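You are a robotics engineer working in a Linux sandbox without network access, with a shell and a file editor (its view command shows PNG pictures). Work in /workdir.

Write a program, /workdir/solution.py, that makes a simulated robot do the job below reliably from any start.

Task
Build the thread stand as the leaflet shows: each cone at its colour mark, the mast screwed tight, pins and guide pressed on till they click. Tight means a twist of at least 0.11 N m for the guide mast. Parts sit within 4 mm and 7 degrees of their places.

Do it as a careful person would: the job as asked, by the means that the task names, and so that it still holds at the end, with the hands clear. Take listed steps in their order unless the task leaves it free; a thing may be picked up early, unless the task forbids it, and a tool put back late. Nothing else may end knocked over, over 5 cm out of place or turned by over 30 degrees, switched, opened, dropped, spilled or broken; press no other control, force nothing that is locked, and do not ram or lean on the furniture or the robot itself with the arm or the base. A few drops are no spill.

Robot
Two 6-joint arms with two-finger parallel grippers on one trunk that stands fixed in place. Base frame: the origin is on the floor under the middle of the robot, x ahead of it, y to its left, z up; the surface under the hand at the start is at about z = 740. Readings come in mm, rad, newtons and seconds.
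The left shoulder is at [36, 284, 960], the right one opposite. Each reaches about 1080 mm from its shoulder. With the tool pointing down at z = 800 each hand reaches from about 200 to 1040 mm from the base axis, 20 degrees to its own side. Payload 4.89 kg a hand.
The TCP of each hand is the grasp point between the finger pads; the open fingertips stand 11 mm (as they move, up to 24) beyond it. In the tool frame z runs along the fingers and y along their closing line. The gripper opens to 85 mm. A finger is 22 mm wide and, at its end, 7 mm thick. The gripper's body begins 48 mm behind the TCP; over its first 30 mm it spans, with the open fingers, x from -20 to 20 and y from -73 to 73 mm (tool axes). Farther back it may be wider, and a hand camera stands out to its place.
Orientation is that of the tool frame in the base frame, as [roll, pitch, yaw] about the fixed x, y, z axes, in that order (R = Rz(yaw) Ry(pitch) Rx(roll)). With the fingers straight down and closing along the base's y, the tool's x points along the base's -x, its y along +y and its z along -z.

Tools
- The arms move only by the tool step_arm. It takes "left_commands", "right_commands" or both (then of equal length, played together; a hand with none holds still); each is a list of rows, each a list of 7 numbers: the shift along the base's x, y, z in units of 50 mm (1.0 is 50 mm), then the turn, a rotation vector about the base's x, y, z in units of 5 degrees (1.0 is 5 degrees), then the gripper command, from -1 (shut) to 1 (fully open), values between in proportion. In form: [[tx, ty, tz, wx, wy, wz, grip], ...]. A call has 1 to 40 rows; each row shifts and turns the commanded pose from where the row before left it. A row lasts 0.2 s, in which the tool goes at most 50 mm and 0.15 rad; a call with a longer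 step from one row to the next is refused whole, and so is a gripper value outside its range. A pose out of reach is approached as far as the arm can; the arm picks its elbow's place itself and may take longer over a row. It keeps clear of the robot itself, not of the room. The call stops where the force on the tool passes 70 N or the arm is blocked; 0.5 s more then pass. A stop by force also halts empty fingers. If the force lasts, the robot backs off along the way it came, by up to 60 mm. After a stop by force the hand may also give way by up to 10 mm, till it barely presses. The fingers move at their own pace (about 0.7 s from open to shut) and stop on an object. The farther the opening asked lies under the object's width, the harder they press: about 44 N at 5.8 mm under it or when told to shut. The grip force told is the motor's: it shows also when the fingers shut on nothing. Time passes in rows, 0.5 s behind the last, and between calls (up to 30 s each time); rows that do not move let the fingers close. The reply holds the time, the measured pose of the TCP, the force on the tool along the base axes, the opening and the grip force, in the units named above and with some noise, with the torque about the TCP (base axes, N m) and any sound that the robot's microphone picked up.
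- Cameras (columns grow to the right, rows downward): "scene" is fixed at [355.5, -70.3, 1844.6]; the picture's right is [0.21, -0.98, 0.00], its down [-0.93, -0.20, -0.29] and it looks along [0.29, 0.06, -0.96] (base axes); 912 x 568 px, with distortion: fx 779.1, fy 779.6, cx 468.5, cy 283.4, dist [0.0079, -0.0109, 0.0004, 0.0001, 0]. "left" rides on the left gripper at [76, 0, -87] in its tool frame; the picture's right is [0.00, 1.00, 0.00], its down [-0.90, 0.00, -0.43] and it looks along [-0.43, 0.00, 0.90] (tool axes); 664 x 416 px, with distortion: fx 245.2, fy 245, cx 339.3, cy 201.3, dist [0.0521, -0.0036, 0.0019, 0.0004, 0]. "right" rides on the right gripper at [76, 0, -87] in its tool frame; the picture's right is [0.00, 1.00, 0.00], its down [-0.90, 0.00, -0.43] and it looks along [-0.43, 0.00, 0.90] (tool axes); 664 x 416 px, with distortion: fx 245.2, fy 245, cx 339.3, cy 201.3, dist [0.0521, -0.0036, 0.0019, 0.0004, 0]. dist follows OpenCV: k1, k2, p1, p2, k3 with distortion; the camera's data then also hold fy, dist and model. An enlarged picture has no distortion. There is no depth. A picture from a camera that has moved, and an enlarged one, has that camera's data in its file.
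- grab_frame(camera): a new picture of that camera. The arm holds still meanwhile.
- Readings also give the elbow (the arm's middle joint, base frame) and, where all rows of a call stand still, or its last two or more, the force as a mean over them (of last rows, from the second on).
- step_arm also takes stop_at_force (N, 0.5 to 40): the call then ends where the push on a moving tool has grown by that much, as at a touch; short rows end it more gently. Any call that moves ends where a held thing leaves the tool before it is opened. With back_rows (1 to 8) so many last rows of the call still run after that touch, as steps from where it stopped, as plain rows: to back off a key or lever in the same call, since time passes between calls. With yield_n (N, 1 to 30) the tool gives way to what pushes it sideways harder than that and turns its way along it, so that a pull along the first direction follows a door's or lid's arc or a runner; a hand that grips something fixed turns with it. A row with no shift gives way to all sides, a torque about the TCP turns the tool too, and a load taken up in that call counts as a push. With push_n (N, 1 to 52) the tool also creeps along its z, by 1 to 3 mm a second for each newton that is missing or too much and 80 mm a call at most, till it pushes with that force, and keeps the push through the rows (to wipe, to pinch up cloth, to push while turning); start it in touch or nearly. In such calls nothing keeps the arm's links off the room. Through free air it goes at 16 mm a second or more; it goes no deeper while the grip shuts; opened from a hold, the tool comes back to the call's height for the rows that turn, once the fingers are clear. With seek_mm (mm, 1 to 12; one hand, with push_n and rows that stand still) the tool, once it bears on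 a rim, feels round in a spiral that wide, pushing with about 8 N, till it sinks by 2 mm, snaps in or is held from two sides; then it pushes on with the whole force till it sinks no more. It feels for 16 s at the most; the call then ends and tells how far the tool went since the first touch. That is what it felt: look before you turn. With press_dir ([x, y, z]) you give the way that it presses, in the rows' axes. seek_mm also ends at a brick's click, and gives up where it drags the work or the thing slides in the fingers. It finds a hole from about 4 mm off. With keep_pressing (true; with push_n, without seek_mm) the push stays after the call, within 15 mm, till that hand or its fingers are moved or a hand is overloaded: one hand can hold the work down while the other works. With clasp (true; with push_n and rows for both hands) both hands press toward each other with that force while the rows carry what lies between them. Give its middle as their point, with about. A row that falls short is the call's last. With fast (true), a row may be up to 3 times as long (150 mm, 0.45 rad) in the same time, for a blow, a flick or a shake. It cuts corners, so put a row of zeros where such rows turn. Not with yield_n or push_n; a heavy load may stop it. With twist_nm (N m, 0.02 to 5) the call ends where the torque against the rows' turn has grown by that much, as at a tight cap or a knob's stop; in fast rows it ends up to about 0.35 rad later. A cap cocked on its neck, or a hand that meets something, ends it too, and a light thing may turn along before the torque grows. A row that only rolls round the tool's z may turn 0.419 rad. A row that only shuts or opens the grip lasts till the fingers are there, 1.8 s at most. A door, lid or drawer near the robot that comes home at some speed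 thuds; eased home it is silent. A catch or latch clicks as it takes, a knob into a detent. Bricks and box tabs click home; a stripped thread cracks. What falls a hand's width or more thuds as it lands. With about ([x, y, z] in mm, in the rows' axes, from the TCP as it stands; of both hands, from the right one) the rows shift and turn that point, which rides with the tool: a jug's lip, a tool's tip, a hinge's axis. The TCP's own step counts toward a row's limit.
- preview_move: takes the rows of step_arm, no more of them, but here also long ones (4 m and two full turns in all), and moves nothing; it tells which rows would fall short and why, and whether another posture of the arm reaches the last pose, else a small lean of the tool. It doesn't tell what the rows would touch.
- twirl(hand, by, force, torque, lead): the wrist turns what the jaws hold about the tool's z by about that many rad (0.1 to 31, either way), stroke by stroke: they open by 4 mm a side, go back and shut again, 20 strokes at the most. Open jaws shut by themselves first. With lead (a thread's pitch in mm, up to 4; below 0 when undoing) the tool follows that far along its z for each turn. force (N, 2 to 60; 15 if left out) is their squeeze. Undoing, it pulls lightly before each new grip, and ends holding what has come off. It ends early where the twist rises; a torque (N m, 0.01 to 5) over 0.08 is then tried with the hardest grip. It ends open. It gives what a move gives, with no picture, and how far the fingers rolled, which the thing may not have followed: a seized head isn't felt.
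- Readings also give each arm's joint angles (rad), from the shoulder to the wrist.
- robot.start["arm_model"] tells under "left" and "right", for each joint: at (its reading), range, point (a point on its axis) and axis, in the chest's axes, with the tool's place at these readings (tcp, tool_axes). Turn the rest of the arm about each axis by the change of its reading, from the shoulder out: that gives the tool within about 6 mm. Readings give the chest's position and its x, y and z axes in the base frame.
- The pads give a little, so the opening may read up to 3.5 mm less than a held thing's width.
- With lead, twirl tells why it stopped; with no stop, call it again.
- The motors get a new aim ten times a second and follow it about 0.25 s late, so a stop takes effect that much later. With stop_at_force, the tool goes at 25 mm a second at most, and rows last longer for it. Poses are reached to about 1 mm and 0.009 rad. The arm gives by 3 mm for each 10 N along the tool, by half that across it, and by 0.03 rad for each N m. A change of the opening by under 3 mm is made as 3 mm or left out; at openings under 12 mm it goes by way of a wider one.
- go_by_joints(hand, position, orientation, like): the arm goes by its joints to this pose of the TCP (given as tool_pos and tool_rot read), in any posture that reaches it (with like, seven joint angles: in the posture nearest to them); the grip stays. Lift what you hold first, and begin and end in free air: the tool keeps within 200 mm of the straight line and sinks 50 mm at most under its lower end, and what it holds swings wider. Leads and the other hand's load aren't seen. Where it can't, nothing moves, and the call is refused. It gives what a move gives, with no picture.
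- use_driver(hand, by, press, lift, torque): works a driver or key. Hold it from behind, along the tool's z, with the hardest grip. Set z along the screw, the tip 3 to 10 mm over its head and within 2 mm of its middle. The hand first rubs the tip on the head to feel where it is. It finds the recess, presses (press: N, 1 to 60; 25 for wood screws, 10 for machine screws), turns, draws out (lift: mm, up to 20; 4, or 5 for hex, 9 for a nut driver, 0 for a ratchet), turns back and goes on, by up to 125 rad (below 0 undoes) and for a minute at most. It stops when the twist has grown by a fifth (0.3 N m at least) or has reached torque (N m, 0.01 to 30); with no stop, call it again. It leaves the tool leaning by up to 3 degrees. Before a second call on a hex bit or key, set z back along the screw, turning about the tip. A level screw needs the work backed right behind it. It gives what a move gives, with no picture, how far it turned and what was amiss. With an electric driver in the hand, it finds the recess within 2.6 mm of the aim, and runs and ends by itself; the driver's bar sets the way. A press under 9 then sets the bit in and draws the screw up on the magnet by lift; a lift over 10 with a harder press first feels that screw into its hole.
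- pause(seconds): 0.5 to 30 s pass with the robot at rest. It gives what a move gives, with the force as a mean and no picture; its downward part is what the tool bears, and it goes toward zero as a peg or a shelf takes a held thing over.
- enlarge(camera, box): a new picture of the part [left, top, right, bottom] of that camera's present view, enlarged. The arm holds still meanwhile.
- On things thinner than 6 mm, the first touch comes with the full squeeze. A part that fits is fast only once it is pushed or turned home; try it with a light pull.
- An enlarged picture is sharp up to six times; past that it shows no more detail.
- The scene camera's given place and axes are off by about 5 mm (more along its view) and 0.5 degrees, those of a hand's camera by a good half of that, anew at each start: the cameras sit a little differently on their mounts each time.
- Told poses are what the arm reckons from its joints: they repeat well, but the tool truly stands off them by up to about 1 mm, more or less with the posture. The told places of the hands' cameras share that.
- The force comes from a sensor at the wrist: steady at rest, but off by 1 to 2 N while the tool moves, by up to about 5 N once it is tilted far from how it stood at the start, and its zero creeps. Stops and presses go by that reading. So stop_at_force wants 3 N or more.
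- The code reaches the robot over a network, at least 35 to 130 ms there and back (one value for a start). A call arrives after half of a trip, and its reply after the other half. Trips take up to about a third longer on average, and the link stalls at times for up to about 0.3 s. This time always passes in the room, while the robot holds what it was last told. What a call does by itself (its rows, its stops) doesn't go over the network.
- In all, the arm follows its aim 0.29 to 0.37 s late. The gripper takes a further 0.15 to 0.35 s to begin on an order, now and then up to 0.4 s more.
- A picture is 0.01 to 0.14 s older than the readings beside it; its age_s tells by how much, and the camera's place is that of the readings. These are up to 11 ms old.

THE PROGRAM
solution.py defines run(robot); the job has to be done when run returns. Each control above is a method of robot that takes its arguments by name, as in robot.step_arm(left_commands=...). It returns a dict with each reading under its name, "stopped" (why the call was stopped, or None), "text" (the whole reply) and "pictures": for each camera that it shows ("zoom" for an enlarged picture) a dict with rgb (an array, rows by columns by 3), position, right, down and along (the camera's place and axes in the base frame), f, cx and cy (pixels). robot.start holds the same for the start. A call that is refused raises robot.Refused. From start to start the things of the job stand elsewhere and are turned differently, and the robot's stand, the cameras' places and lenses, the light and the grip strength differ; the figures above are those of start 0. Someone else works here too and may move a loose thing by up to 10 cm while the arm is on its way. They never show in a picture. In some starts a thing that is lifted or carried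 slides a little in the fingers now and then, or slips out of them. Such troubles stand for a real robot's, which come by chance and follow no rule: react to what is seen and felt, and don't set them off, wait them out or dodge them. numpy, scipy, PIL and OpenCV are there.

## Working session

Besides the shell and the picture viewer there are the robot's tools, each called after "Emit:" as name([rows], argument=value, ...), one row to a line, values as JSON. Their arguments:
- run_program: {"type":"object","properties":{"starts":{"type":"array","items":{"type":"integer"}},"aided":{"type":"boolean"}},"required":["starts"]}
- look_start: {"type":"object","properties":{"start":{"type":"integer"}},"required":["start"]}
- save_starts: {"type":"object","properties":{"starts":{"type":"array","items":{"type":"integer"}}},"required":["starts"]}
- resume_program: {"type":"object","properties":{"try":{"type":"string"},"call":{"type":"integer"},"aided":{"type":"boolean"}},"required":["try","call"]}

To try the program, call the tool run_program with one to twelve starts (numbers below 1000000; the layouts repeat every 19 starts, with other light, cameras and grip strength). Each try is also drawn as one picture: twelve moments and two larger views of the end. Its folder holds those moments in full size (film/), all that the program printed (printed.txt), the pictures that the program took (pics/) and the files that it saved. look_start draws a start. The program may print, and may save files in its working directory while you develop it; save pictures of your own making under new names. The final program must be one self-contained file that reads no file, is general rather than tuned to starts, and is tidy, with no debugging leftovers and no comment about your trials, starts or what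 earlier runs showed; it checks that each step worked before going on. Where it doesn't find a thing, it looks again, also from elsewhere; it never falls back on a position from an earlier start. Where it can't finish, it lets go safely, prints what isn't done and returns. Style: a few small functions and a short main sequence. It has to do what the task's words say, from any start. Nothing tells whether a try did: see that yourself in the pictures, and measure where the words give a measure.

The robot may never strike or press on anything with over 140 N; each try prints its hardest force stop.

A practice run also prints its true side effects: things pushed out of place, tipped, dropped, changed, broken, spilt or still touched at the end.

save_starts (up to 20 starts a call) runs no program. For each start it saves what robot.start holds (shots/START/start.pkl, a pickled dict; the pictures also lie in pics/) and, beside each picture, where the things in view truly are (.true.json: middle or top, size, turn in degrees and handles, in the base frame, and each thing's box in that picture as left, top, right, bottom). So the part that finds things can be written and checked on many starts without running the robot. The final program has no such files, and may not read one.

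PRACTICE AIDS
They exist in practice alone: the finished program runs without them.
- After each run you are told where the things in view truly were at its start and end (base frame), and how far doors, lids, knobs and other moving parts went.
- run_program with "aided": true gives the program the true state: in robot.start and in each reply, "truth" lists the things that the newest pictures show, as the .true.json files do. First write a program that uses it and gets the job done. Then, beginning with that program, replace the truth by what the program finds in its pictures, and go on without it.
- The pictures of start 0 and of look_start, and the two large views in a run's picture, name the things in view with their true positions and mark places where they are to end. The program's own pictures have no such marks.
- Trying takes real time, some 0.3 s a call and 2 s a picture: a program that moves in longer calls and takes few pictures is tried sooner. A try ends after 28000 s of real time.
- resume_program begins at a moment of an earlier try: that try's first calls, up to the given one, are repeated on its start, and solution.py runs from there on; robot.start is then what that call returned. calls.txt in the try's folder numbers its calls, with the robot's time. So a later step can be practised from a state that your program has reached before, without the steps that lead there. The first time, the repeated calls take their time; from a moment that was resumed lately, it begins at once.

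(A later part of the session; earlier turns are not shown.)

```bash
cd /workdir; cat dev/p2_move.py; cat dev/p0_log.py; cat dev/build.py
```

```text
# ---------------------------------------------------------------- moving

DOWN = Rotation.from_euler("y", 180, degrees=True)
HAND_CAMERA = np.array([76, 0, -87])


def rotation(poses):
    return Rotation.from_euler("ZYX", np.asarray(poses)[..., 3:] * [1, -1, 1], degrees=True) * DOWN


def raised(poses, height):
    return np.asarray(poses, float) + [0, 0, height, 0, 0, 0]


def waypoints(start, corners, step, swing):
    """The poses along straight legs, at most step mm and swing degrees apart; each corner comes twice."""
    poses = [start]
    for corner in corners:
        change = corner - poses[-1]
        if abs(change).max() > 1e-6:
            count = int(np.ceil(max(np.linalg.norm(change[:3]) / step, abs(change[3:]).sum() / swing)))
            poses += list(np.linspace(poses[-1], corner, count + 1)[len(poses) == 1:])
    return np.array(poses)


def hand_balls(opening):
    """Balls (x, y, z, radius) that fill the hand, in the tool's axes."""
    tip, half = fingertip(opening), opening / 2
    groups = [(grid([-6, 6], [-half - 4, half + 4], [tip - 6, tip - 18, tip - 30]), 6.5),
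              (grid([0], [-half - 16, half + 16], [tip - 50]), 16), (grid([0], [-half - 10, -20, 20, half + 10], [-68]), 21),
              (grid([0], [-22, 22], [-92]), 23), (grid([0], [0], [-132, -180]), 41), (grid([81], [0], [-99]), 22),
              (grid([48], [0], [-115]), 17), (grid([-42], [-12, 12], [-95, -112]), 16)]
    return np.array([[*point, radius] for points, radius in groups for point in points])


def clearance(centres, radii, blocks):
    """For each row of balls, the least gap to the blocks and (fingers aside) to the table."""
    x, y, yaw, length, width, radius, top = np.float32(blocks).T
    cos, sin = np.cos(np.radians(yaw)), np.sin(np.radians(yaw))
    dx, dy, above = (np.float32(centres[..., i, None]) - middle for i, middle in enumerate((x, y, top)))
    beside = np.hypot(np.maximum(abs(dx * cos + dy * sin) - length, 0),
                      np.maximum(abs(dy * cos - dx * sin) - width, 0)) - radius
    gaps = np.where((beside > 0) & (above > 0), np.hypot(beside, above), np.maximum(beside, above)).min(-1)
    return (np.where(np.greater(radii, 10), np.minimum(gaps, centres[..., 2] - TABLE_Z), gaps) - radii).min(-1)


class Arm:
    """One arm with its hand and camera. held is the thing in its jaws, in the tool's axes."""

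    def __init__(self, robot, side):
        self.robot, self.side, self.sign = robot, side, 1 if side == "left" else -1
        self.reply, self.mount, self.held = robot.start, np.zeros(9), None
        self.base = np.add(robot.start["chest position"], robot.start["arm_model"][side]["point"][0])
        self.jaws, self.idle_force = 85.0, 0.0

    def reading(self, name):
        return np.array(self.reply[f"{self.side}_{name}"])

    @property
    def rot(self):
        return Rotation.from_euler("xyz", self.reading("tool_rot"))

    @property
    def place(self):
        return self.reading("tool_pos") + self.mount[6:]

    @property
    def pose(self):
        yaw, pitch, roll = (self.rot * DOWN).as_euler("ZYX", degrees=True)
        joints = np.degrees(self.reading("joint angles"))
        wound = self.sign * (joints[6] - joints[0])
        return np.r_[self.place, wound + wrapped(yaw - wound), -pitch, roll]

    @property
    def push(self):
        """How hard the hand presses down, in newtons."""
        return self.reading("ft_force")[2] - self.idle_force

    @property
    def load(self):
        """The held thing in the base frame."""
        return replace(self.held, place=self.place + self.rot.apply(self.held.place), rot=self.rot * self.held.rot)

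    @load.setter
    def load(self, thing):
        self.held = Thing(thing.kind, self.rot.inv().apply(thing.place - self.place), self.rot.inv() * thing.rot,
                          colour=thing.colour)

    def links(self, poses):
        """Points along the wrist and the forearm at these poses, and whether each pose is within reach."""
        along = rotation(poses).apply(UP)
        wrist = poses[:, :3] - 242 * along
        away = (wrist - self.base)[:, :2] @ [1, 1j]
        pan = np.angle(away) + self.sign * np.arcsin(134 / np.maximum(abs(away), 134))
        out = np.c_[np.cos(pan), np.sin(pan), 0 * pan]
        across = np.cross(UP, out)
        onward = np.cross(along, across)
        knee = wrist - 100 * onward / np.linalg.norm(onward, axis=1, keepdims=True)
        forearm = knee + self.sign * 134 * across
        stretch = ((forearm - self.base) * out).sum(1) + 1j * (forearm - self.base)[:, 2]
        rise = np.angle(stretch) + np.arccos(np.clip((425 ** 2 + abs(stretch) ** 2 - 392 ** 2) / (850 * abs(stretch)), -1, 1))
        elbow = self.base + 425 * (np.cos(rise)[:, None] * out + np.sin(rise)[:, None] * UP)
        reached = (abs(stretch) < 809) & (abs(stretch) > 230) & (abs(poses[:, 3] - np.degrees(pan)) < 167)
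        points = [wrist, knee, (knee + forearm) / 2, *np.linspace(forearm, elbow, 5)]
        return np.stack(points, 1), reached

    def room(self, poses, blocks, opening=None, loaded=False):
        """The least gap between the arm (with its load, if loaded) and the blocks at each pose; -100 out of reach."""
        poses = np.atleast_2d(poses)
        balls = hand_balls(self.jaws if opening is None else opening)
        if loaded and self.held:
            balls = np.r_[balls, np.pad(self.held.skin, ((0, 0), (0, 1)), constant_values=2)]
        links, reached = self.links(poses)
        hand = poses[:, None, :3] + balls[:, :3] @ rotation(poses).as_matrix().transpose(0, 2, 1)
        gaps = np.full(len(poses), -100.0)
        gaps[reached] = clearance(np.hstack([hand, links])[reached], np.r_[balls[:, 3], [54] * links.shape[1]], blocks)
        return gaps

    def play(self, steps, **options):
        """Runs steps (shift in mm, turn in degrees) and returns how many were left when the call stopped, and why."""
        rows = [[*(step[:3] / 50), *(step[3:] / 5), self.jaws / 42.5 - 1] for step in np.array(steps, float)]
        if drop_hook(self, rows, options): return self.reply["stopped"]  #DBG
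        self.reply = self.robot.step_arm(**{self.side + "_commands": np.array(rows).tolist()}, **options)
        log_reply(self, steps, options)  #DBG
        return self.reply["stopped"]

    def follow(self, corners, step=45, **options):
        """Goes through these poses; returns why it stopped short, if it did."""
        poses = waypoints(self.pose, corners, step, 8)
        turns = rotation(poses)
        steps = np.c_[np.diff(poses[:, :3], axis=0), (turns[1:] * turns[:-1].inv()).as_rotvec(degrees=True)] \
            if len(poses) > 1 else []
        for first in range(0, len(steps), 40):
            if self.play(steps[first:first + 40], **options):
                return self.reply["stopped"]

    def shift(self, by, step=45, **options):
        count = max(1, int(np.ceil(np.linalg.norm(by) / step)))
        return self.play([[*(np.array(by) / count), 0, 0, 0]] * count, **options)

    def grip(self, opening):
        self.jaws = opening
        self.play(np.zeros((3, 6)))

    def view(self, picture):
        return View(picture, self.place, self.rot, float(self.reading("opening")), self.mount)

    def look(self):
        return self.view(self.robot.grab_frame(camera=self.side)["pictures"][self.side])

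    def zoom(self, thing, margin=8):
        """An enlarged view of the thing's outline and a margin (mm) round it."""
        start = self.robot.start
        then = Rotation.from_euler("xyz", start[self.side + "_tool_rot"])
        lens = View(start["pictures"][self.side], None, None, None, self.mount * ([1] * 6 + [0] * 3))
        points = around(thing.at(outline(thing, self.place + self.rot.apply(HAND_CAMERA))[0]), margin)
        pixels = lens.pixels(start[self.side + "_tool_pos"] + (then * self.rot.inv()).apply(points - self.place))
        low, high = np.clip([pixels.min(0), pixels.max(0)], 0, lens.size)
        size = lens.size * np.clip(((high - low) / lens.size).max(), 1 / 6, 1)
        corner = np.clip((low + high - size) / 2, 0, lens.size - size)
        reply = self.robot.enlarge(camera=self.side, box=np.int32(np.r_[corner, corner + size]).tolist())
        log_truth(reply, thing) if thing.shown[1] > 900 else None  #DBG
        return self.view(reply["pictures"]["zoom"])


# DBG-BEGIN
import time as _time
np.set_printoptions(suppress=True, precision=1, linewidth=200, floatmode="fixed")
_L = {"f": None, "bench": None, "notes": []}
def _fmt(a):
    import re
    return re.sub(r"np\.float\d\d|array|, dtype=\w+", "", " ".join(str(x) for x in a)).replace("  ", " ").replace("[ ", "[")
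def log_start(bench):
    _L["f"] = open("log.txt", "w"); _L["bench"] = bench
def log(*a):
    t = max(arm.reply["time_s"] for arm in _L["bench"].arms) if _L["bench"] else 0
    line = f"{t:6.1f} " + _fmt(a)
    if _L["f"]: _L["f"].write(line + "\n"); _L["f"].flush()
    else: print(line)
    if isinstance(a[0], str) and a[0] == "TROUBLE": _L["notes"].append(line)
def log_reply(arm, steps, options):
    r = arm.reply
    if r.get("heard") or (r["stopped"] and "stop_at_force" not in options):
        log("   reply", arm.side, r.get("heard"), r["stopped"], arm.pose, arm.reading("ft_force"), arm.reading("opening"), arm.reading("grip_force"))
_NAMES = {"pin": "spool pin", "dish": "spool dish", "pad": "felt pad", "holder": "cone holder", "cone": "thread cone", "mast": "guide mast", "guide": "thread guide"}
def log_truth(reply, thing):
    import os
    c = [t for t in reply.get("truth") or [] if _NAMES.get(thing.kind, "?") in t["name"]]
    if c:
        mid = thing.middle
        t = min(c, key=lambda t: np.linalg.norm(t["centre"] - mid))
        log("   truth", thing.kind, t["centre"] - mid + _L["bench"].arms[0].mount[6:], "tilt", t["tilt"], "yaw", t["yaw"])
def log_fit(views, thing, fitted, scale):
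    import pickle
    if thing.kind == "mark" or "fy" in views[0].picture: return
    _L["n"] = n = _L.get("n", 0) + 1
    _L.setdefault("fits", []).append(dict(n=n, t=max(arm.reply["time_s"] for arm in _L["bench"].arms), scale=scale,
        views=[(v.picture["position"], v.picture["f"], v.picture["cx"], v.picture["cy"], v.place, v.axes, v.tool_place, v.tool_rot.as_quat(), v.opening) for v in views],
        things=[(t.kind, t.place.copy(), t.rot.as_quat(), t.score, t.shown) for t in (thing, fitted)]))
    pickle.dump(_L["fits"], open("fits.pkl", "wb"))
def drop_hook(arm, rows, options):
    """practice only: opens the jaws part way along a carry"""
    d = _L.get("drop")
    while d and sum(t.kind == d[0][0] for t in _L["bench"].fitted) >= COUNTS[d[0][0]]: d.pop(0)
    if not d or not arm.held or options or len(rows) < 3 or np.abs(np.array(rows)[:, :2]).sum() < 1.0 or arm.held.kind != d[0][0]: return None
    if sum(t.kind == d[0][0] for t in _L["bench"].fitted) < d[0][2] or arm.load.lying or arm.pose[4] > 33: return None
    k = max(1, min(len(rows) - 1, int(len(rows) * d.pop(0)[1])))
    g = (PARTS[arm.held.kind].width + 14) / 42.5 - 1
    rows = [r[:6] + [r[6] if i < k - 1 else g] for i, r in enumerate(rows[:k + 3])]
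    arm.reply = arm.robot.step_arm(**{arm.side + "_commands": np.array(rows).tolist()})
    log("DROPPED", arm.held.kind, arm.load.place, arm.reply.get("heard"))
    arm.reply["stopped"] = "left the tool"
    return True
def log_end():
    log("END cpu", round(_time.process_time()))
    print("\n".join(_L["notes"][:8]))
# DBG-END
import sys,re
s=''.join(open(f'/workdir/dev/{p}.py').read() for p in ('p1_see','p0_log','p2_move','p3_job'))
if 'final' in sys.argv:
    s=re.sub(r'\n\n# DBG-BEGIN.*?# DBG-END\n','',s,flags=re.S); s=''.join(l for l in s.splitlines(True) if '#DBG' not in l)
for a in sys.argv[1:]:
    if a.endswith('.py'): s+='\n\n'+open(a).read()
open('/workdir/solution.py','w').write(s)
```

```bash
cd /workdir; sed -n 1,300p dev/p1_see.py
```

```text
"""Builds the thread stand: pins, dishes, pads, holders, mast, cones and guide, in the leaflet's order.

Lengths are in mm and angles in degrees. A thing's place is the middle of its underside.
A hand's pose is (x, y, z, yaw, tilt, roll); with no tilt and roll the fingers point straight down.
"""
from contextlib import suppress
from dataclasses import dataclass, field, replace
from functools import cached_property
from itertools import product

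import cv2
import numpy as np
from scipy.optimize import least_squares
from scipy.spatial.transform import Rotation

TABLE_Z, PLATE_Z = 740.0, 761.0
UP = np.array([0.0, 0.0, 1.0])
RANDOM = np.random.default_rng(0)


class Trouble(Exception):
    """A step did not work."""


def turn(yaw):
    return Rotation.from_euler("z", yaw, degrees=True)


def spun(points, yaws):
    """The points turned about z by each of the yaws: an array of yaws by points by 3."""
    angle = np.radians(yaws)[:, None]
    cos, sin, (x, y, z) = np.cos(angle), np.sin(angle), np.asarray(points, float).T
    return np.stack([cos * x - sin * y, sin * x + cos * y, z + 0 * cos], -1)


def apart(a, b):
    """The level distance between two places."""
    return float(np.hypot(a[0] - b[0], a[1] - b[1]))


def wrapped(angle):
    return (angle + 180) % 360 - 180


@dataclass(eq=False)
class Thing:
    kind: str
    place: np.ndarray
    rot: Rotation = field(default_factory=Rotation.identity)
    score: float = 1.0
    colour: str = ""
    shown: tuple = (-1, 999)  # the heights between which its outline is looked for
    askew: bool = False  # propped up on something

    @property
    def length(self):
        return max(box[5] for box in BULK[self.kind])

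    @property
    def radius(self):
        return max(box[4] for box in BULK[self.kind])

    @property
    def middle(self):
        return self.at(UP * self.length / 2)

    @property
    def lying(self):
        """On its side or upside down."""
        return bool(self.rot.apply(UP)[2] < 0.7)

    @property
    def inverted(self):
        return bool(self.rot.apply(UP)[2] < -0.7)

    @property
    def sideways(self):
        return self.lying and not self.inverted

    @property
    def yaw(self):
        """Where its x points, or its top if it is on its side."""
        x, y, _ = self.rot.apply(UP if self.sideways else [1, 0, 0])
        return np.degrees(np.arctan2(y, x))

    @property
    def boxes(self):
        """The room that it takes, as rows (x, y, yaw, half length, half width, corner radius, top)."""
        if self.sideways:
            return [[*self.middle[:2], self.yaw, (self.length - self.radius) / 2, 0, self.radius, self.bottom + 2 * self.radius]]
        return [[*self.at([x, y, 0])[:2], self.yaw, length, width, radius, self.bottom + height]
                for x, y, length, width, radius, height in BULK[self.kind]]

    @property
    def skin(self):
        """Points that span the room it takes."""
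        points = [around(grid([x - length, x + length], np.linspace(y - width, y + width, 5), [0, height / 2, height]), radius, 8)
                  for x, y, length, width, radius, height in BULK[self.kind]]
        return self.at(np.unique(np.concatenate(points), axis=0))

    @property
    def bottom(self):
        return self.middle[2] - (self.radius if self.sideways else self.length / 2)

    @property
    def top(self):
        return max(box[6] for box in self.boxes)

    @property
    def floor(self):
        """The height of the table or of the plate, whichever it rests on."""
        return PLATE_Z if self.bottom > TABLE_Z + 7 else TABLE_Z

    @property
    def astray(self):
        return self.lying or self.askew or self.floor == PLATE_Z

    def lower(self, length):
        return replace(self, shown=(-1, length))

    def upper(self, length):
        return replace(self, shown=(self.length - length, 999))

    def at(self, points):
        return self.place + self.rot.apply(points)


# ---------------------------------------------------------------- what the things look like

MAT, FELT, WOOD, YELLOW, RED, BLUE, DARK, LIGHT, GLARE, OTHER, STRAY, UPRIGHT, ACROSS = (1 << bit for bit in range(13))
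TABLE, PALE, METAL, THREAD = MAT | GLARE, LIGHT | GLARE, DARK | LIGHT, YELLOW | RED | BLUE
GREY = DARK | PALE
SOLID = FELT | WOOD | THREAD | GREY | OTHER
COLOURS = {"yellow": YELLOW, "red": RED, "blue": BLUE}
HOLES = np.array([[0, 95, 21], [0, 0, 21], [0, -95, 21]], float)
MARKS = HOLES + [-43, 0, 0.3]
STUD = np.array([72, 0, 21], float)
RACK_PINS, RACK_MAST = [[-75, 0, 6], [-27, 0, 6], [21, 0, 6]], [75, 0, 6]


def grid(xs, ys, zs):
    return np.array(list(product(xs, ys, zs)), float)


def ring(radii, z, count=12):
    return spun(grid(radii, [0], [z]), np.arange(count) * 360 / count).reshape(-1, 3)


def around(points, radius, count=4):
    return (np.asarray(points)[:, None] + ring([radius], 0, count)).reshape(-1, 3)


def lying_pattern(length, radius, colours):
    along, beyond = np.linspace(-0.42, 0.42, 9) * length, length / 2 + 8 + 0.6 * radius
    return ([(grid([0], [0], [radius]), colours)],
            [(grid(along[::8], [0], [radius]), colours), (grid(along, [-0.4 * radius, 0.4 * radius], [radius]), colours),
             (np.r_[grid(along[::2], [-1.2 * radius - 8, 1.2 * radius + 8], [radius]),
                    grid([-beyond, beyond], [-3, 0, 3], [radius])], TABLE)],
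            np.arange(-90, 90, 3))


def standing_pattern(length, radius):
    heights = np.linspace(0.3, 0.93, 8) * length
    return ([(grid([radius - 2], [0], [length]), ACROSS), (grid([0], [-radius, radius], heights), UPRIGHT)], [], [])


# Each kind is a list of tests (points, colours they should show). The first list is laid out with x pointing
# away from the camera, the second is tried at each of the yaws.
PATTERNS = {
    "dish": ([(grid([0], [17], [5]), DARK), (ring([35, 40], 5), TABLE), (ring([14, 20, 26], 7), DARK)], [], []),
    "pad": ([(grid([0], [16], [8]), FELT), (ring([12, 17, 22], 8), FELT), (ring([31, 36], 4), TABLE)], [], []),
    "holder": ([(grid([0], [0], [40]), GREY), (grid([-16, 0, 16], [-28, 28], [20]), TABLE), (ring([11], 40), PALE),
                (ring([3], 40, 6), DARK), (np.r_[grid([-28], [-9, 9], [0]), grid([26], [-9, 9], [40])], TABLE),
                (np.r_[grid([-19], [-6, 6], [2]), grid([0], [-17, 17], [4, 16])], SOLID)], [], []),
    "cone": ([(grid([0], [0], [110]), GREY), (grid([0], [-19, 19], [20, 45, 70, 90]), THREAD),
              (ring([4, 9], 110, 8), GREY), (grid([-22], [-8, 0, 8], [14]), THREAD),
              (np.r_[grid([0], [-35, 35], [10, 50, 90]), grid([-36], [-10, 10], [0])], TABLE | FELT | WOOD | GREY)],
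             [], []),
    "guide": ([(grid([0], [0], [26]), GREY), (ring([24], 13), TABLE), (ring([9], 26, 8), GREY)],
              [(grid([-45], [0], [8]), METAL), (grid([-71], [-60, 60], [8]), METAL),
               (grid([-75, -67], [-80, -60, -30, 30, 60, 80], [8]), METAL),
               (grid([-86, -56], [-100, -70, -40, 40, 70, 100], [6]), TABLE)],
              np.arange(-180, 180, 3)),
    "rack": ([(grid([0], [20], [26]), WOOD), (ring([25], 26), WOOD | PALE)],
             [(grid([93], [0], [26]), WOOD), (grid([-93, 93], [-26, 0, 26], [26]), WOOD),
              (grid([-114, 114], [-20, 0, 20], [13]), TABLE | GREY), (grid([-50, 0, 50], [-26, 26], [26]), WOOD),
              (grid([-90, -30, 30, 90], [-45, 45], [13]), TABLE | GREY)],
             np.arange(-180, 0, 2)),
    "plate": ([(grid([0], [0], [21]), GREY), (ring([24], 21, 6), PALE), (ring([43], 21, 24), PALE | THREAD)],
              [(MARKS[1:2], THREAD), (around(MARKS, 3), THREAD), (around(HOLES, 2), DARK),
               (np.r_[around(HOLES, 13), grid([30, 80], [-125, -50, 50, 125], [21])], PALE)],
              np.arange(-20, 21, 2)),
    "marks": ([(grid([0], [0], [21]), SOLID), (ring([43], 21, 24), SOLID)],
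              [(MARKS[1:2], THREAD), (around(MARKS, 3), THREAD), (np.r_[MARKS - [10, 10, 0], MARKS - [10, -10, 0]], PALE)],
              np.arange(-30, 31, 2)),
    "leaflet": ([(grid([6], [0], [8]), GREY), (ring([14], 0, 8), TABLE | GREY), (grid([-12], [-4, 4], [0]), TABLE)],
                [(grid([6], np.arange(-200, 201, 40), [8]), GREY), (grid([-7], np.arange(-200, 201, 40), [0]), TABLE),
                 (grid([6], [-222, 222], [4]), TABLE), (grid([6], [-200, 200], [8]), GREY)],
                np.arange(-20, 21, 1)),
    "standing pin": standing_pattern(105, 6), "standing mast": standing_pattern(190, 7),
    "lying pin": lying_pattern(105, 6, STRAY), "lying mast": lying_pattern(190, 8, STRAY),
    "lying cone": lying_pattern(90, 24, THREAD),
    "lying holder": ([(grid([0], [0], [18]), STRAY), (ring([7, 14], 18), STRAY), (ring([10], 18), GREY),
                      (ring([36], 18), TABLE)], [], []),
}

# How a part lies when it has fallen over: the lean of its axis, the height of its middle, and where along it to take it.
LYING = {"pin": (90, 6, 62), "mast": (91.5, 9, 90), "cone": (94.5, 24.5, 70), "holder": (96, 18, 23),
         "dish": (180, 5, 5), "guide": (165.5, 17, 13)}

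# Edges: level circles (x, y, z, radius, side), where side 1 shows only toward the camera and -1 only away from it,
# and the flanks of round shafts (low z, its radius, high z, its radius).
OUTLINES = {
    "hole": ([(0, 0, 0, 6.2, 0)], []),
    "mark": ([(0, 0, 0, 7.8, 0)], []),
    "stud": ([(0, 0, 8, 3.2, 0), (0, 0, 0, 4, 1)], []),
    "pin": ([(0, 0, 105, 4, 0), (0, 0, 0, 5.5, 1)], [(2, 6, 98, 6)]),
    "mast": ([(0, 0, 190, 5.4, 0), (0, 0, 188, 7, 0), (0, 0, 0.5, 11, 1), (0, 0, 38, 11, 1), (0, 0, 40, 7, 1)],
             [(2, 11.2, 36, 11.2), (44, 7, 186, 7)]),
    "dish": ([(0, 0, 9.6, 29, 0), (0, 0, 9.6, 27, 0), (0, 0, 0.4, 29, 1), (0, 0, 0.4, 6.9, -1), (0, 0, 3.3, 6.9, 1)], []),
    "pad": ([(0, 0, 7.2, 25.2, 0), (0, 0, 0.8, 25.2, 1), (0, 0, 0.8, 6.9, -1), (0, 0, 7.2, 6.9, 0)], []),
    "holder": ([(0, 0, 40, 6.75, 0), (0, 0, 40, 14.1, 0), (0, 0, 0, 21.7, 1), (0, 0, 3, 21.7, 1)], []),
    "cone": ([(0, 0, 110, 11, 0), (0, 0, 110, 13, -1), (0, 0, 100, 14.2, 1), (0, 0, 99.5, 19.8, 0),
              (0, 0, 10, 28, 1)], [(15, 29, 92, 22.5)]),
    "guide": ([(0, 0, 26.3, 12.9, 0), (0, 0, 4, 12.9, 1),
               *((-71.2, y, 10.2, radius, 0) for y in (-94.8, 0, 94.8) for radius in (3.2, 5.2))], []),
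    "lying dish": ([(0, 0, 0.4, 29, 0), (0, 0, 9.6, 29, 1), (0, 0, 0.4, 6.9, 0), (0, 0, 3.3, 6.9, -1)], []),
    "lying guide": ([(0, 0, 0, 12.9, 0), (0, 0, 0, 7.1, 0), (-71.2, -94.8, 3, 2.9, 0), (-71.2, 94.8, 3, 2.9, 0)], []),
    "lying pin": ([(0, 0, 105, 4, 1), (0, 0, 0, 5.5, 1)], [(0.3, 6, 4, 6), (6, 6, 99, 6), (100.9, 5.9, 104.7, 4.1)]),
    "lying mast": ([(0, 0, 190, 5.4, 1), (0, 0, 0, 11, 1)], [(2, 11, 36, 11), (44, 7, 115, 7), (115, 7, 186, 7)]),
    "lying holder": ([(0, 0, 40, 15, 1), (0, 0, 0, 21.7, 1)], [(3, 21, 39, 15.5)]),
    "lying cone": ([(0, 0, 110, 13, 1), (0, 0, 0, 28, 1), (0, 0, 10, 28, 1), (0, 0, 99.5, 19.8, 1)],
                   [(15, 29, 92, 22.5), (101, 14, 109, 13)]),
}

# The room that a thing takes: boxes with rounded corners (x, y, half length, half width, corner radius, height).
BULK = {
    "pin": [(0, 0, 0, 0, 6, 105)], "mast": [(0, 0, 0, 0, 7, 190), (0, 0, 0, 0, 11, 40)],
    "dish": [(0, 0, 0, 0, 29, 10)], "pad": [(0, 0, 0, 0, 26, 8)], "holder": [(0, 0, 0, 0, 22, 40)],
    "cone": [(0, 0, 0, 0, 29, 60), (0, 0, 0, 0, 24, 110)],
    "guide": [(0, 0, 0, 0, 13, 26), (-35, 0, 35, 7, 0, 12), (-71, 0, 9, 105, 0, 12)],
    "hole": [(0, 0, 0, 0, 6, 0)], "stud": [(0, 0, 0, 0, 4, 8)], "rack": [(0, 0, 93, 23, 12, 26)],
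    "top": [(18.5, 0, 73.5, 140, 0, 21)],
    "rim": [(-55, 0, 0, 140, 0, 21), (92, 0, 0, 140, 0, 21), (18.5, -140, 73.5, 0, 0, 21), (18.5, 140, 73.5, 0, 0, 21)],
    "leaflet": [(120 + z / 2, 0, 120, 212, 0, z + 28) for z in range(0, 280, 28)],
    # The plate's place on the table also tells where the walls are, and the strip of stores along the back one.
    "plate": [(18.5, 0, 73.5, 140, 0, 21), (72, 0, 0, 0, 4, 29), (665, 0, 300, 900, 0, 110),
              (760, 0, 300, 900, 0, 2000), (0, -925, 1500, 300, 0, 2000)],
}


# ---------------------------------------------------------------- seeing

def fingertip(opening):
    """How far the fingertips stand beyond the TCP."""
    return np.interp(opening, [0, 30, 50, 60, 70, 85], [24, 23.8, 21.3, 19.1, 16.5, 11.3])


class View:
    """A hand camera's picture. mount corrects the camera's told pose: its shift and turn, then the arm's shift."""

    def __init__(self, picture, tool_place, tool_rot, opening, mount):
        self.picture, self.tool_place, self.tool_rot, self.opening = picture, tool_place, tool_rot, opening
        self.told = Rotation.from_matrix([picture["right"], picture["down"], picture["along"]]).as_matrix()
        self.focal = np.array([picture["f"], picture.get("fy", picture["f"])])
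        self.centre = np.array([picture["cx"], picture["cy"]])
        self.lens = np.array(picture.get("dist", np.zeros(5)), float)
        self.size = np.array(picture["rgb"].shape[1::-1])
        self.remount(mount)

    def remount(self, mount):
        self.place = self.picture["position"] + mount[:3] @ self.told + mount[6:9]
        self.axes = Rotation.from_rotvec(mount[3:6], degrees=True).as_matrix() @ self.told
        return self

    def pixels(self, points):
        local = (points - self.place) @ self.axes.T
        x, y = (np.clip(local[..., i] / np.maximum(local[..., 2], 1e-3), -2, 2) for i in (0, 1))
        (k1, k2, p1, p2, k3), r2 = self.lens, x * x + y * y
        gain = 1 + r2 * (k1 + r2 * (k2 + r2 * k3))
        bent = [x * gain + 2 * p1 * x * y + p2 * (r2 + 2 * x * x), y * gain + 2 * p2 * x * y + p1 * (r2 + 2 * y * y)]
        return np.stack(bent, -1) * self.focal + self.centre

    def behind_hand(self, points, margin=0.0):
        """Whether the fingers or the palm hide these points."""
        to_tool = self.tool_rot.as_matrix()
        eye, ray = (self.place - self.tool_place) @ to_tool, (points - self.place) @ to_tool
        hidden = np.zeros(points.shape[:-1], bool)
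        for x, end, gap in [(x, fingertip(self.opening), self.opening / 2) for x in (11, 0, -11)] + [(20, -58, -9)]:
            share = (x - eye[0]) / np.minimum(ray[..., 0], -1e-6)
            y, z = eye[1] + share * ray[..., 1], eye[2] + share * ray[..., 2]
            hidden |= (share < 1) & (z < end + margin) & (abs(y) > gap - margin)
        return hidden

    def shows(self, points):
        pixels = self.pixels(points)
        return ((pixels > 2) & (pixels < self.size - 3)).all(-1) & ~self.behind_hand(points, 2.5)

    @cached_property
    def logs(self):
```

```bash
cd /workdir; sed -n 300,560p dev/p1_see.py; sed -n 268,286p dev/p3_job.py; cat dev/ed.py; cat dev/x6.py; cat dev/x3.py
```

```text
    def logs(self):
        return np.log(cv2.GaussianBlur(np.float32(self.picture["rgb"]), (0, 0), 0.8) + 8)

    @cached_property
    def paint(self):
        """Each pixel's colour class, judged against the table's own colour; 0 where the hand is in the way."""
        slopes = (np.dstack(np.meshgrid(*map(np.arange, self.size))) - self.centre) / self.focal
        slopes /= 1 + self.lens[0] * 0.85 * (slopes ** 2).sum(-1, keepdims=True)
        seen = ~self.behind_hand(self.place + 1000 * (slopes @ self.axes[:2] + self.axes[2]), 5)
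        red, light, blue = self.logs[..., 0] - self.logs[..., 1], self.logs[..., 1], self.logs[..., 2] - self.logs[..., 1]
        green = -np.maximum(red, blue)
        glare = (light > np.log(255)) & (green > 0.04)
        table = seen & (green > 0.7 * np.percentile(green[seen], 85))
        red, blue = red - np.median(red[table]), blue - np.median(blue[table])
        table = seen & (abs(red) < 0.06) & (abs(blue) < 0.06)
        sums = [cv2.blur(np.float32(image), (121, 121)) for image in (light * table, table)]
        light = light - (sums[0] + 0.02 * np.median(light[table])) / (sums[1] + 0.02)
        grey = (red + blue > 0.1) & (red > 0.03) & (red < 0.36) & (blue > -0.06) & (blue < 0.36)
        rules = [((red > 0.6) & (blue > -0.15), RED), ((blue < -0.25) & (red > 0) & (red < -0.7 * blue), YELLOW),
                 ((red > 0.2) & (blue < -0.08), WOOD), ((blue > 0.36) & (red < 0.1), BLUE),
                 ((red < -0.17) & (blue < 0.05), FELT), (light < -0.9, DARK), (grey & glare, GLARE),
                 (grey, DARK * (light < -0.1) + LIGHT * (light > -0.4)), ((abs(red) < 0.17) & (abs(blue) < 0.17), MAT)]
        paint = np.select(*zip(*rules), OTHER)
        behind_pins = cv2.morphologyEx(np.uint8(paint == WOOD), cv2.MORPH_CLOSE, np.ones((25, 25), np.uint8))
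        return np.pad((paint | WOOD * behind_pins) * seen, 1).astype(np.uint16)

    def cover(self, things):
        """The pixels of the paint that these things cover."""
        covered = np.zeros(self.paint.shape, np.uint8)
        for thing in things:
            for x, y, length, width, radius, height in BULK[thing.kind]:
                corners = grid([x - length, x + length], [y - width, y + width], [0, height])
                pixels = self.pixels(thing.at(around(corners, radius + 2, 12)))
                cv2.fillConvexPoly(covered, cv2.convexHull(np.int32(pixels + 1.5)), 1)
        return covered > 0

    def hide(self, things):
        self.paint = self.paint * ~self.cover(things)

    def mark_strays(self, plate, known, kind):
        """Paints the bare plate as table too and what is neither as STRAY, adds the edges that are UPRIGHT or run
        ACROSS those, and hides the known things but for flat ones that a part of this kind may lie on."""
        flat = [thing for thing in known if thing.kind in ("dish", "pad") and thing.kind != kind]
        detail = abs(self.logs - cv2.GaussianBlur(self.logs, (0, 0), 1.6)).mean(-1)
        plain = cv2.morphologyEx(np.uint8(detail < 0.012 + 2.5 * np.median(detail)), cv2.MORPH_OPEN, np.ones((7, 7)))
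        on_top = (np.pad(plain, 1) > 0) & (self.paint & PALE > 0) & self.cover([replace(plate, kind="top")])
        colours = self.paint | np.where(on_top | (self.paint & MAT > 0), GLARE, STRAY) | GLARE * self.cover(flat)
        colours *= ~self.cover([replace(plate, kind="rim"), *(thing for thing in known if thing not in flat)])
        upward = (np.dstack(np.meshgrid(*map(np.arange, self.size))) - self.pixels(self.place - UP)) @ [1, 1j]
        along = np.pad(-(self.edges[1] @ [1, -1j] * np.exp(2j * np.angle(upward))).real, 1)
        edges = np.select([along > 0.25, along < -0.25], [UPRIGHT, ACROSS], OTHER)
        edges *= ~self.cover([thing for thing in known if thing.top > PLATE_Z + 10])
        self.paint = (self.paint > 0) * (colours | edges)

    def paint_at(self, points):
        pixels = np.clip(self.pixels(points) + 1.5, 0, self.size + 1).astype(int)
        return self.paint[pixels[..., 1], pixels[..., 0]]

    @cached_property
    def edges(self):
        """Edge strength with its doubled direction, from widely to finely blurred."""
        logs = cv2.GaussianBlur(self.logs, (0, 0), 1.0)
        dx, dy = cv2.Sobel(logs, cv2.CV_32F, 1, 0), cv2.Sobel(logs, cv2.CV_32F, 0, 1)
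        doubled = np.dstack([(dx * dx - dy * dy).sum(-1), 2 * (dx * dy).sum(-1)])
        size = np.sqrt(np.linalg.norm(doubled, axis=-1, keepdims=True)) + 1e-6
        doubled /= size * (size + 4 * np.median(size))
        return {blur: cv2.GaussianBlur(doubled, (0, 0), blur) * np.float32(np.hypot(1, blur / 3)) for blur in (8, 4, 2, 1)}


def sift(view, tests, places, yaws, scores):
    """Multiplies the scores by the share of each test that holds, and keeps the poses that still may be right."""
    for points, colours in tests:
        paint = view.paint_at(places[:, None] + spun(points, yaws))
        seen = (paint > 0).sum(1)
        scores = scores * (paint & colours > 0).sum(1) / np.maximum(seen, 0.8 * len(points))
        good = scores > 0.3
        places, yaws, scores = places[good], yaws[good], scores[good]
    return places, yaws, scores


def find(view, kind, area, floor=TABLE_Z):
    """The things of this kind that rest at the floor's height within area (x0, x1, y0, y1), the best match first."""
    facing, turned, tried = PATTERNS[kind]
    places = np.stack(np.meshgrid(np.arange(*area[:2], 3.0), np.arange(*area[2:], 3.0), floor), -1).reshape(-1, 3)
    away = (places - view.place).T
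    near = np.hypot(*away[:2]) < -1.4 * away[2]
    places, yaws, scores = sift(view, facing, places[near], np.degrees(np.arctan2(away[1], away[0]))[near], 1.0)
    if turned:
        places, yaws, scores = sift(view, turned, places.repeat(len(tried), 0), np.tile(tried, len(places)),
                                    scores.repeat(len(tried)))
    things = []
    while len(scores):
        best = scores.argmax()
        distance, swing = np.linalg.norm(places - places[best], axis=1), wrapped(yaws - yaws[best])
        peak = (distance < 15) & (scores > 0.9 * scores[best]) & ((abs(swing) < 15) | (not turned))
        yaw = yaws[best] + swing[peak].mean() if turned else 0
        things.append(Thing(kind, places[peak].mean(0), turn(yaw), scores[best]))
        places, yaws, scores = places[distance > 45], yaws[distance > 45], scores[distance > 45]
    return things


def colour_at(views, points):
    paint = np.array([view.paint_at(points) for view in views])
    return max(COLOURS, key=lambda name: np.count_nonzero(paint & COLOURS[name]))


def colour_of(view, thing):
    return colour_at([view], thing.at(ring([17], 60))) if thing.kind == "cone" else ""


def outline(thing, eye):
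    """Points on the edges that a thing shows to an eye, and the edges' directions there, in the thing's axes."""
    circles, flanks = OUTLINES.get("lying " * thing.lying + thing.kind, OUTLINES[thing.kind])
    eye, points, directions = thing.rot.inv().apply(eye - thing.place), [], []
    for x, y, z, radius, side in circles:
        out = ring([1], 0, 36)
        rim = [x, y, z] + radius * out
        shown = side * ((eye - rim) * out).sum(1) >= 0
        points.append(rim[shown])
        directions.append(np.cross(UP, out)[shown])
    for low, low_radius, high, high_radius in flanks:
        reach = np.hypot(*eye[:2])
        for sign in (-1, 1) if reach > 1.5 * low_radius else ():
            out = turn(sign * np.degrees(np.arccos(low_radius / reach))).apply([eye[0] / reach, eye[1] / reach, 0])
            points.append(np.linspace(out * low_radius + UP * low, out * high_radius + UP * high, 24))
            directions.append(np.gradient(points[-1], axis=0))
    points, directions = np.concatenate(points), np.concatenate(directions)
    wanted = (points[:, 2] > thing.shown[0]) & (points[:, 2] < thing.shown[1])
    return points[wanted], directions[wanted]


def edge_meter(view, changed, change, scale):
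    """A function that tells how well a thing's outline, after changes near this one, lies on the view's edges."""
    now = changed(change)
    points, directions = (array * scale for array in outline(now, view.place))
    shown = view.shows(now.at(points))
    points, directions = np.r_[points[:1], points[shown]], np.r_[directions[:1], directions[shown]]
    pixels = view.pixels(now.at(points))
    along = (view.pixels(now.at(points + 0.1 * directions)) - pixels) @ [1, 1j]
    across = -along ** 2 / (abs(along) ** 2 + 1e-12)
    slopes = np.array([view.pixels(changed(change + step).at(points)) - pixels for step in 0.01 * np.eye(6)]) / 0.01

    def meter(changes, blur):
        moved = np.float32(pixels + np.tensordot(changes - change, slopes, 1))
        found = cv2.remap(view.edges[blur], moved, None, cv2.INTER_LINEAR)
        return found[..., 0] * across.real + found[..., 1] * across.imag
    return meter


def fit(views, thing, spread, axes=Rotation.identity(), pivot=0.0, scale=1.0):
    """The thing with its outline laid on the views' edges. spread says how far it may be shifted along and turned
    about the axes; it turns about the point at the height pivot."""
    middle, spread = thing.at(UP * pivot), np.array(spread, float)

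    def changed(change):
        rot = Rotation.from_rotvec(axes.apply(change[3:] * spread[3:]), degrees=True) * thing.rot
        return replace(thing, place=middle + axes.apply(change[:3] * spread[:3]) - rot.apply(UP * pivot), rot=rot)

    def search(blurs):
        best, cover, least = np.zeros(6), np.eye(6), 20
        for blur in blurs:
            meters = [edge_meter(view, changed, best, scale) for view in views]
            for count in (4000 if blur == blurs[0] else 250, 250, 250, 250):
                changes = np.r_[[best], RANDOM.multivariate_normal(best, cover, count).clip(-3, 3) * (spread > 0)]
                found = np.hstack([meter(changes, blur) for meter in meters])
                least = max(least, found.shape[1])
                scores = found.sum(1) / least - 0.004 * (changes ** 2).sum(1)
                elite = changes[np.argsort(-scores)[:20]]
                best, cover = elite[0], 0.25 * cover + (elite - elite[0]).T @ (elite - elite[0]) / 20
        return replace(changed(best), score=float(scores.max()))

    fitted = max(map(search, [(8, 4, 2, 1), (4, 2, 1), (2, 1)]), key=lambda found: found.score)
    log_fit(views, thing, fitted, scale)  #DBG
    return fitted


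def laid(thing, spot, heading):
    """The thing fallen over toward the heading, with its middle over the spot."""
    lean, height, _ = LYING[thing.kind]
    rot = Rotation.from_euler("ZYZ", [heading, lean, 180], degrees=True)
    return replace(thing, place=spot + UP * height - rot.apply(UP * thing.length / 2), rot=rot, shown=(-1, 999))


def fit_propped(views, flat):
    """A flat ring as it would lie without whatever props it up, with the score of its best slanting fit."""
    fits = []
    for heading, lean in ((0, 0), (0, 30), (90, 30), (180, 30), (270, 30)):
        rot = Rotation.from_euler("ZY", [heading, lean], degrees=True) * flat.rot
        start = replace(flat, place=flat.middle + UP * (6 + lean / 5) - rot.apply(UP * flat.length / 2), rot=rot)
        fits.append(fit(views, start, [5, 5, 3, 7, 7, 0], pivot=flat.length / 2))
    best = max(fits, key=lambda seen: seen.score)
    return replace(flat, place=flat.place + (best.middle - flat.middle) * [1, 1, 0], score=best.score - 0.1, askew=True)


def fit_posture(views, thing):
    """The part as it fits the views best, standing or fallen over and whichever way its top points."""
    spot, squat, fits = np.r_[thing.middle[:2], thing.floor], thing.length < 50, []
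    thing, level = replace(thing, askew=False), [6, 6, 0, 0, 0, 2.5 * (thing.kind == "guide")]
    if squat or not thing.lying:
        fits.append(fit(views, replace(thing, place=spot, rot=turn(thing.yaw)), level))
    if thing.kind in ("dish", "guide"):
        fits.append(fit(views, laid(thing, spot, thing.yaw), level))
    elif thing.lying or thing.kind == "holder":
        for heading in thing.yaw + np.arange(0, 360, 30 if squat else 180):
            spread = [4 if squat else 10, 4, 3, 0, 2.5, 300 / thing.length]
            fits.append(fit(views, laid(thing, spot, heading), spread, turn(heading), thing.length / 2))
    if thing.kind in ("dish", "pad") and max(seen.score for seen in fits) < 0.62:
        fits += [fit_propped(views, flat) for flat in fits]
    log("   postures", [round(seen.score, 2) for seen in fits] if len(fits) < 5 else sorted(round(seen.score, 2) for seen in fits)[::-1][:3])  #DBG
    best = max(fits, key=lambda seen: seen.score - 0.08 * seen.inverted)
    return laid(best, np.r_[best.middle[:2], thing.floor], best.yaw) if best.lying else best


def on_plate(plate, place, margin):
    return (abs(plate.rot.inv().apply(place - plate.at([18.5, 0, 0]))[:2]) < np.add([73.5, 140], margin)).all()


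def rests_right(plate, thing):
    return on_plate(plate, thing.middle, 0) == (thing.floor == PLATE_Z)


def strays(view, kind, plate):
    """The likeliest few matches for a part of this kind, standing or lying, on the table or on the plate."""
    (x, y, _), things = plate.place, []
    areas = {TABLE_Z: (x - 232, x + 365, y - 620, y + 620), PLATE_Z: (x - 65, x + 102, y - 150, y + 150)}
    for name, (floor, area) in product([name for name in PATTERNS if name.endswith(kind)], areas.items()):
        matches = [replace(match, kind=kind) for match in find(view, name, area, floor)]
        matches = [laid(match, match.place, match.yaw) if "lying" in name else match for match in matches]
        things += [match for match in matches if rests_right(plate, match)][:2]
    return things


def calibrate(views, plate):
    """The camera's mount (see View) and the plate's yaw that make the views agree on the plate's holes and marks."""
    sightings = []
    for view in views:
        seen = (find(view, "plate", np.repeat(plate.place[:2], 2) + [-21, 21, -21, 21]) + [plate])[0]
        for kind, point in [("hole", hole) for hole in HOLES] + [("mark", mark) for mark in MARKS]:
            if view.shows(around([seen.at(point)], 14)).all():
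                circle = fit([view], Thing(kind, seen.at(point)), [2.5, 2.5, 0, 0, 0, 0])
                if circle.score > 0.35:
                    sightings.append((view, point, view.pixels(circle.place)))

    def misses(unknown):
        for view in views:
            view.remount(unknown[:9])
        placed = Thing("plate", plate.place, turn(unknown[9]))
        return np.r_[np.ravel([view.pixels(placed.at(point)) - pixel for view, point, pixel in sightings]),
                     unknown * 0.15 / [3, 3, 3, 0.5, 0.5, 0.5, 8, 8, 1, 5]]

    if len(sightings) < 12:
        raise Trouble("too little of the base plate shows")
    solved = least_squares(misses, np.zeros(10), loss="cauchy", f_scale=0.3)
    log("calib", len(sightings), solved.x, np.percentile(abs(solved.fun), [50, 90]).round(2).tolist())  #DBG
    return solved.x[:9], solved.x[9]
    def top(self):
        return max(self.entry[2], self.home.top)

    @property
    def release(self):
        """How low the part's underside is taken; flat rings slide the rest, as the palm would meet the pin."""
        return max(self.home.place[2], self.entry[2] - (58 if self.home.kind in ("dish", "pad") else 99))


def site_of(bench, kind, station):
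    part = PARTS[kind]
    foot = bench.plate.at(STUD if kind in ("mast", "guide") else HOLES[station])
    sockets = [thing for thing in bench.fitted if thing.kind == part.socket and apart(thing.place, foot) < 20]
    return Site((sockets + [Thing(part.socket, foot)])[0],
                Thing(kind, foot + UP * part.seat, bench.plate.rot, colour=bench.marks[station] if kind == "cone" else ""))


def grasps(thing, point, tilt, yaws):
    """The poses that have this point of the thing between the jaws, with the fingertips clear of what it rests on."""
class Ed:
    def __init__(s,f): s.f=f; s.s=open(f).read()
    def rep(s,a,b):
        assert s.s.count(a)==1,(s.s.count(a),a); s.s=s.s.replace(a,b)
    def fn(s,name,new):
        a=s.s.index(f'\ndef {name}(')+1; b=s.s.find('\n\n\n',a)
        s.s=s.s[:a]+new.strip('\n')+(s.s[b:] if b>0 else '\n') if new else s.s[:a]+s.s[b+3:]
    def meth(s,name,new):
        a=s.s.index(f'\n    def {name}(')+1; b=min(x for x in (s.s.find('\n\n    def ',a),s.s.find('\n\n    @',a),s.s.find('\n\n\n',a),len(s.s)) if x>0)
        s.s=s.s[:a]+new.strip('\n')+s.s[b:]
    def save(s): open(s.f,'w').write(s.s)
def run(robot):
    bench = Bench(robot); log_start(bench)
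    rg = np.random.default_rng(int(abs(robot.start["left_tool_pos"][0]) * 10))
    prepare(bench)
    g = globals(); holds0, grasps0, rest0, appr0 = holds, grasps, resting_poses, best_approach
    def invert(site):
        def h(thing):
            yield UP * PARTS[thing.kind].heights[0], 44, (thing.yaw + np.array([-180, 180]) if thing.kind == "guide" else YAWS), 0
        def r(arm, place, side):
            pose = np.r_[place, 100 * side, -68, 0]
            return [raised(pose, -rotation(pose).apply(arm.held.skin)[:, 2].min())]
        part = PARTS[site.home.kind]; depth = part.depth
        g["holds"], g["resting_poses"], g["best_approach"], part.depth = h, r, (lambda *a: (20, 0)), 8.5
        try:
            arm = pick(bench, site); bench.setbacks = 12; before = list(bench.things); set_down(bench, arm); bench.things = before
        finally:
            g["holds"], g["resting_poses"], g["best_approach"], part.depth = holds0, rest0, appr0, depth
    def lean(site):
        arm = pick(bench, site); off = rg.uniform(3, 16)
        spots = [[-55 - off, y, 26] for y in (-47, 47)] + [[x, s * (140 + off), 26] for x in (-20, 50) for s in (-1, 1)] + [[92 + off, y, 26] for y in (-70, 70)]
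        for i in rg.permutation(len(spots)):
            P = carrying(arm.held, bench.plate.at(spots[i]), YAWS[8:-8]); room = arm.room(P, bench.blocks(arm), PARTS[arm.held.kind].wide, True)
            if room.max() > 2.5:
                bench.travel(arm, raised(P[room.argmax()], 60)); arm.shift(UP * -60, step=10, stop_at_force=6)
                log("DROPPED lean", spots[i]); bench.last_seen = arm.place; let_go(arm, 800); return
        set_down(bench, arm)
    for kind, station in STEPS:
        if kind in ("holder", "cone") or (kind, station) == ("pad", 2): continue
        site = site_of(bench, kind, station); log("==", (kind, station))
        try:
            try:
                if (kind, station) in (("dish", 0), ("dish", 2), ("guide", 1)): invert(site); log("DROPPED inverted")
                if (kind, station) in (("dish", 1), ("pad", 0), ("pad", 1)): lean(site)
            except Trouble as t:
                log("harness", t); clear_hands(bench, 70)
            install(bench, site)
        except Trouble as t:
            log("TROUBLE", "GAVE UP", t)
            try: clear_hands(bench, 70)
            except Trouble: break
    retire(bench); log_end()
_run = run
def run(robot):
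    rg = np.random.default_rng(int(abs(robot.start["left_tool_pos"][0]) * 10))
    odds = dict(pin=.6, dish=.35, pad=.3, holder=.6, mast=.6, cone=.7, guide=.5)
    _L["drop"] = [(k, rg.uniform(0.2, 0.95), int(rg.integers(COUNTS[k]))) for k, p in odds.items() if rg.random() < p]
    if rg.random() < .35: _L["press"] = 10
    print([d[0] for d in _L["drop"]], _L.get("press"))
    _run(robot)
```

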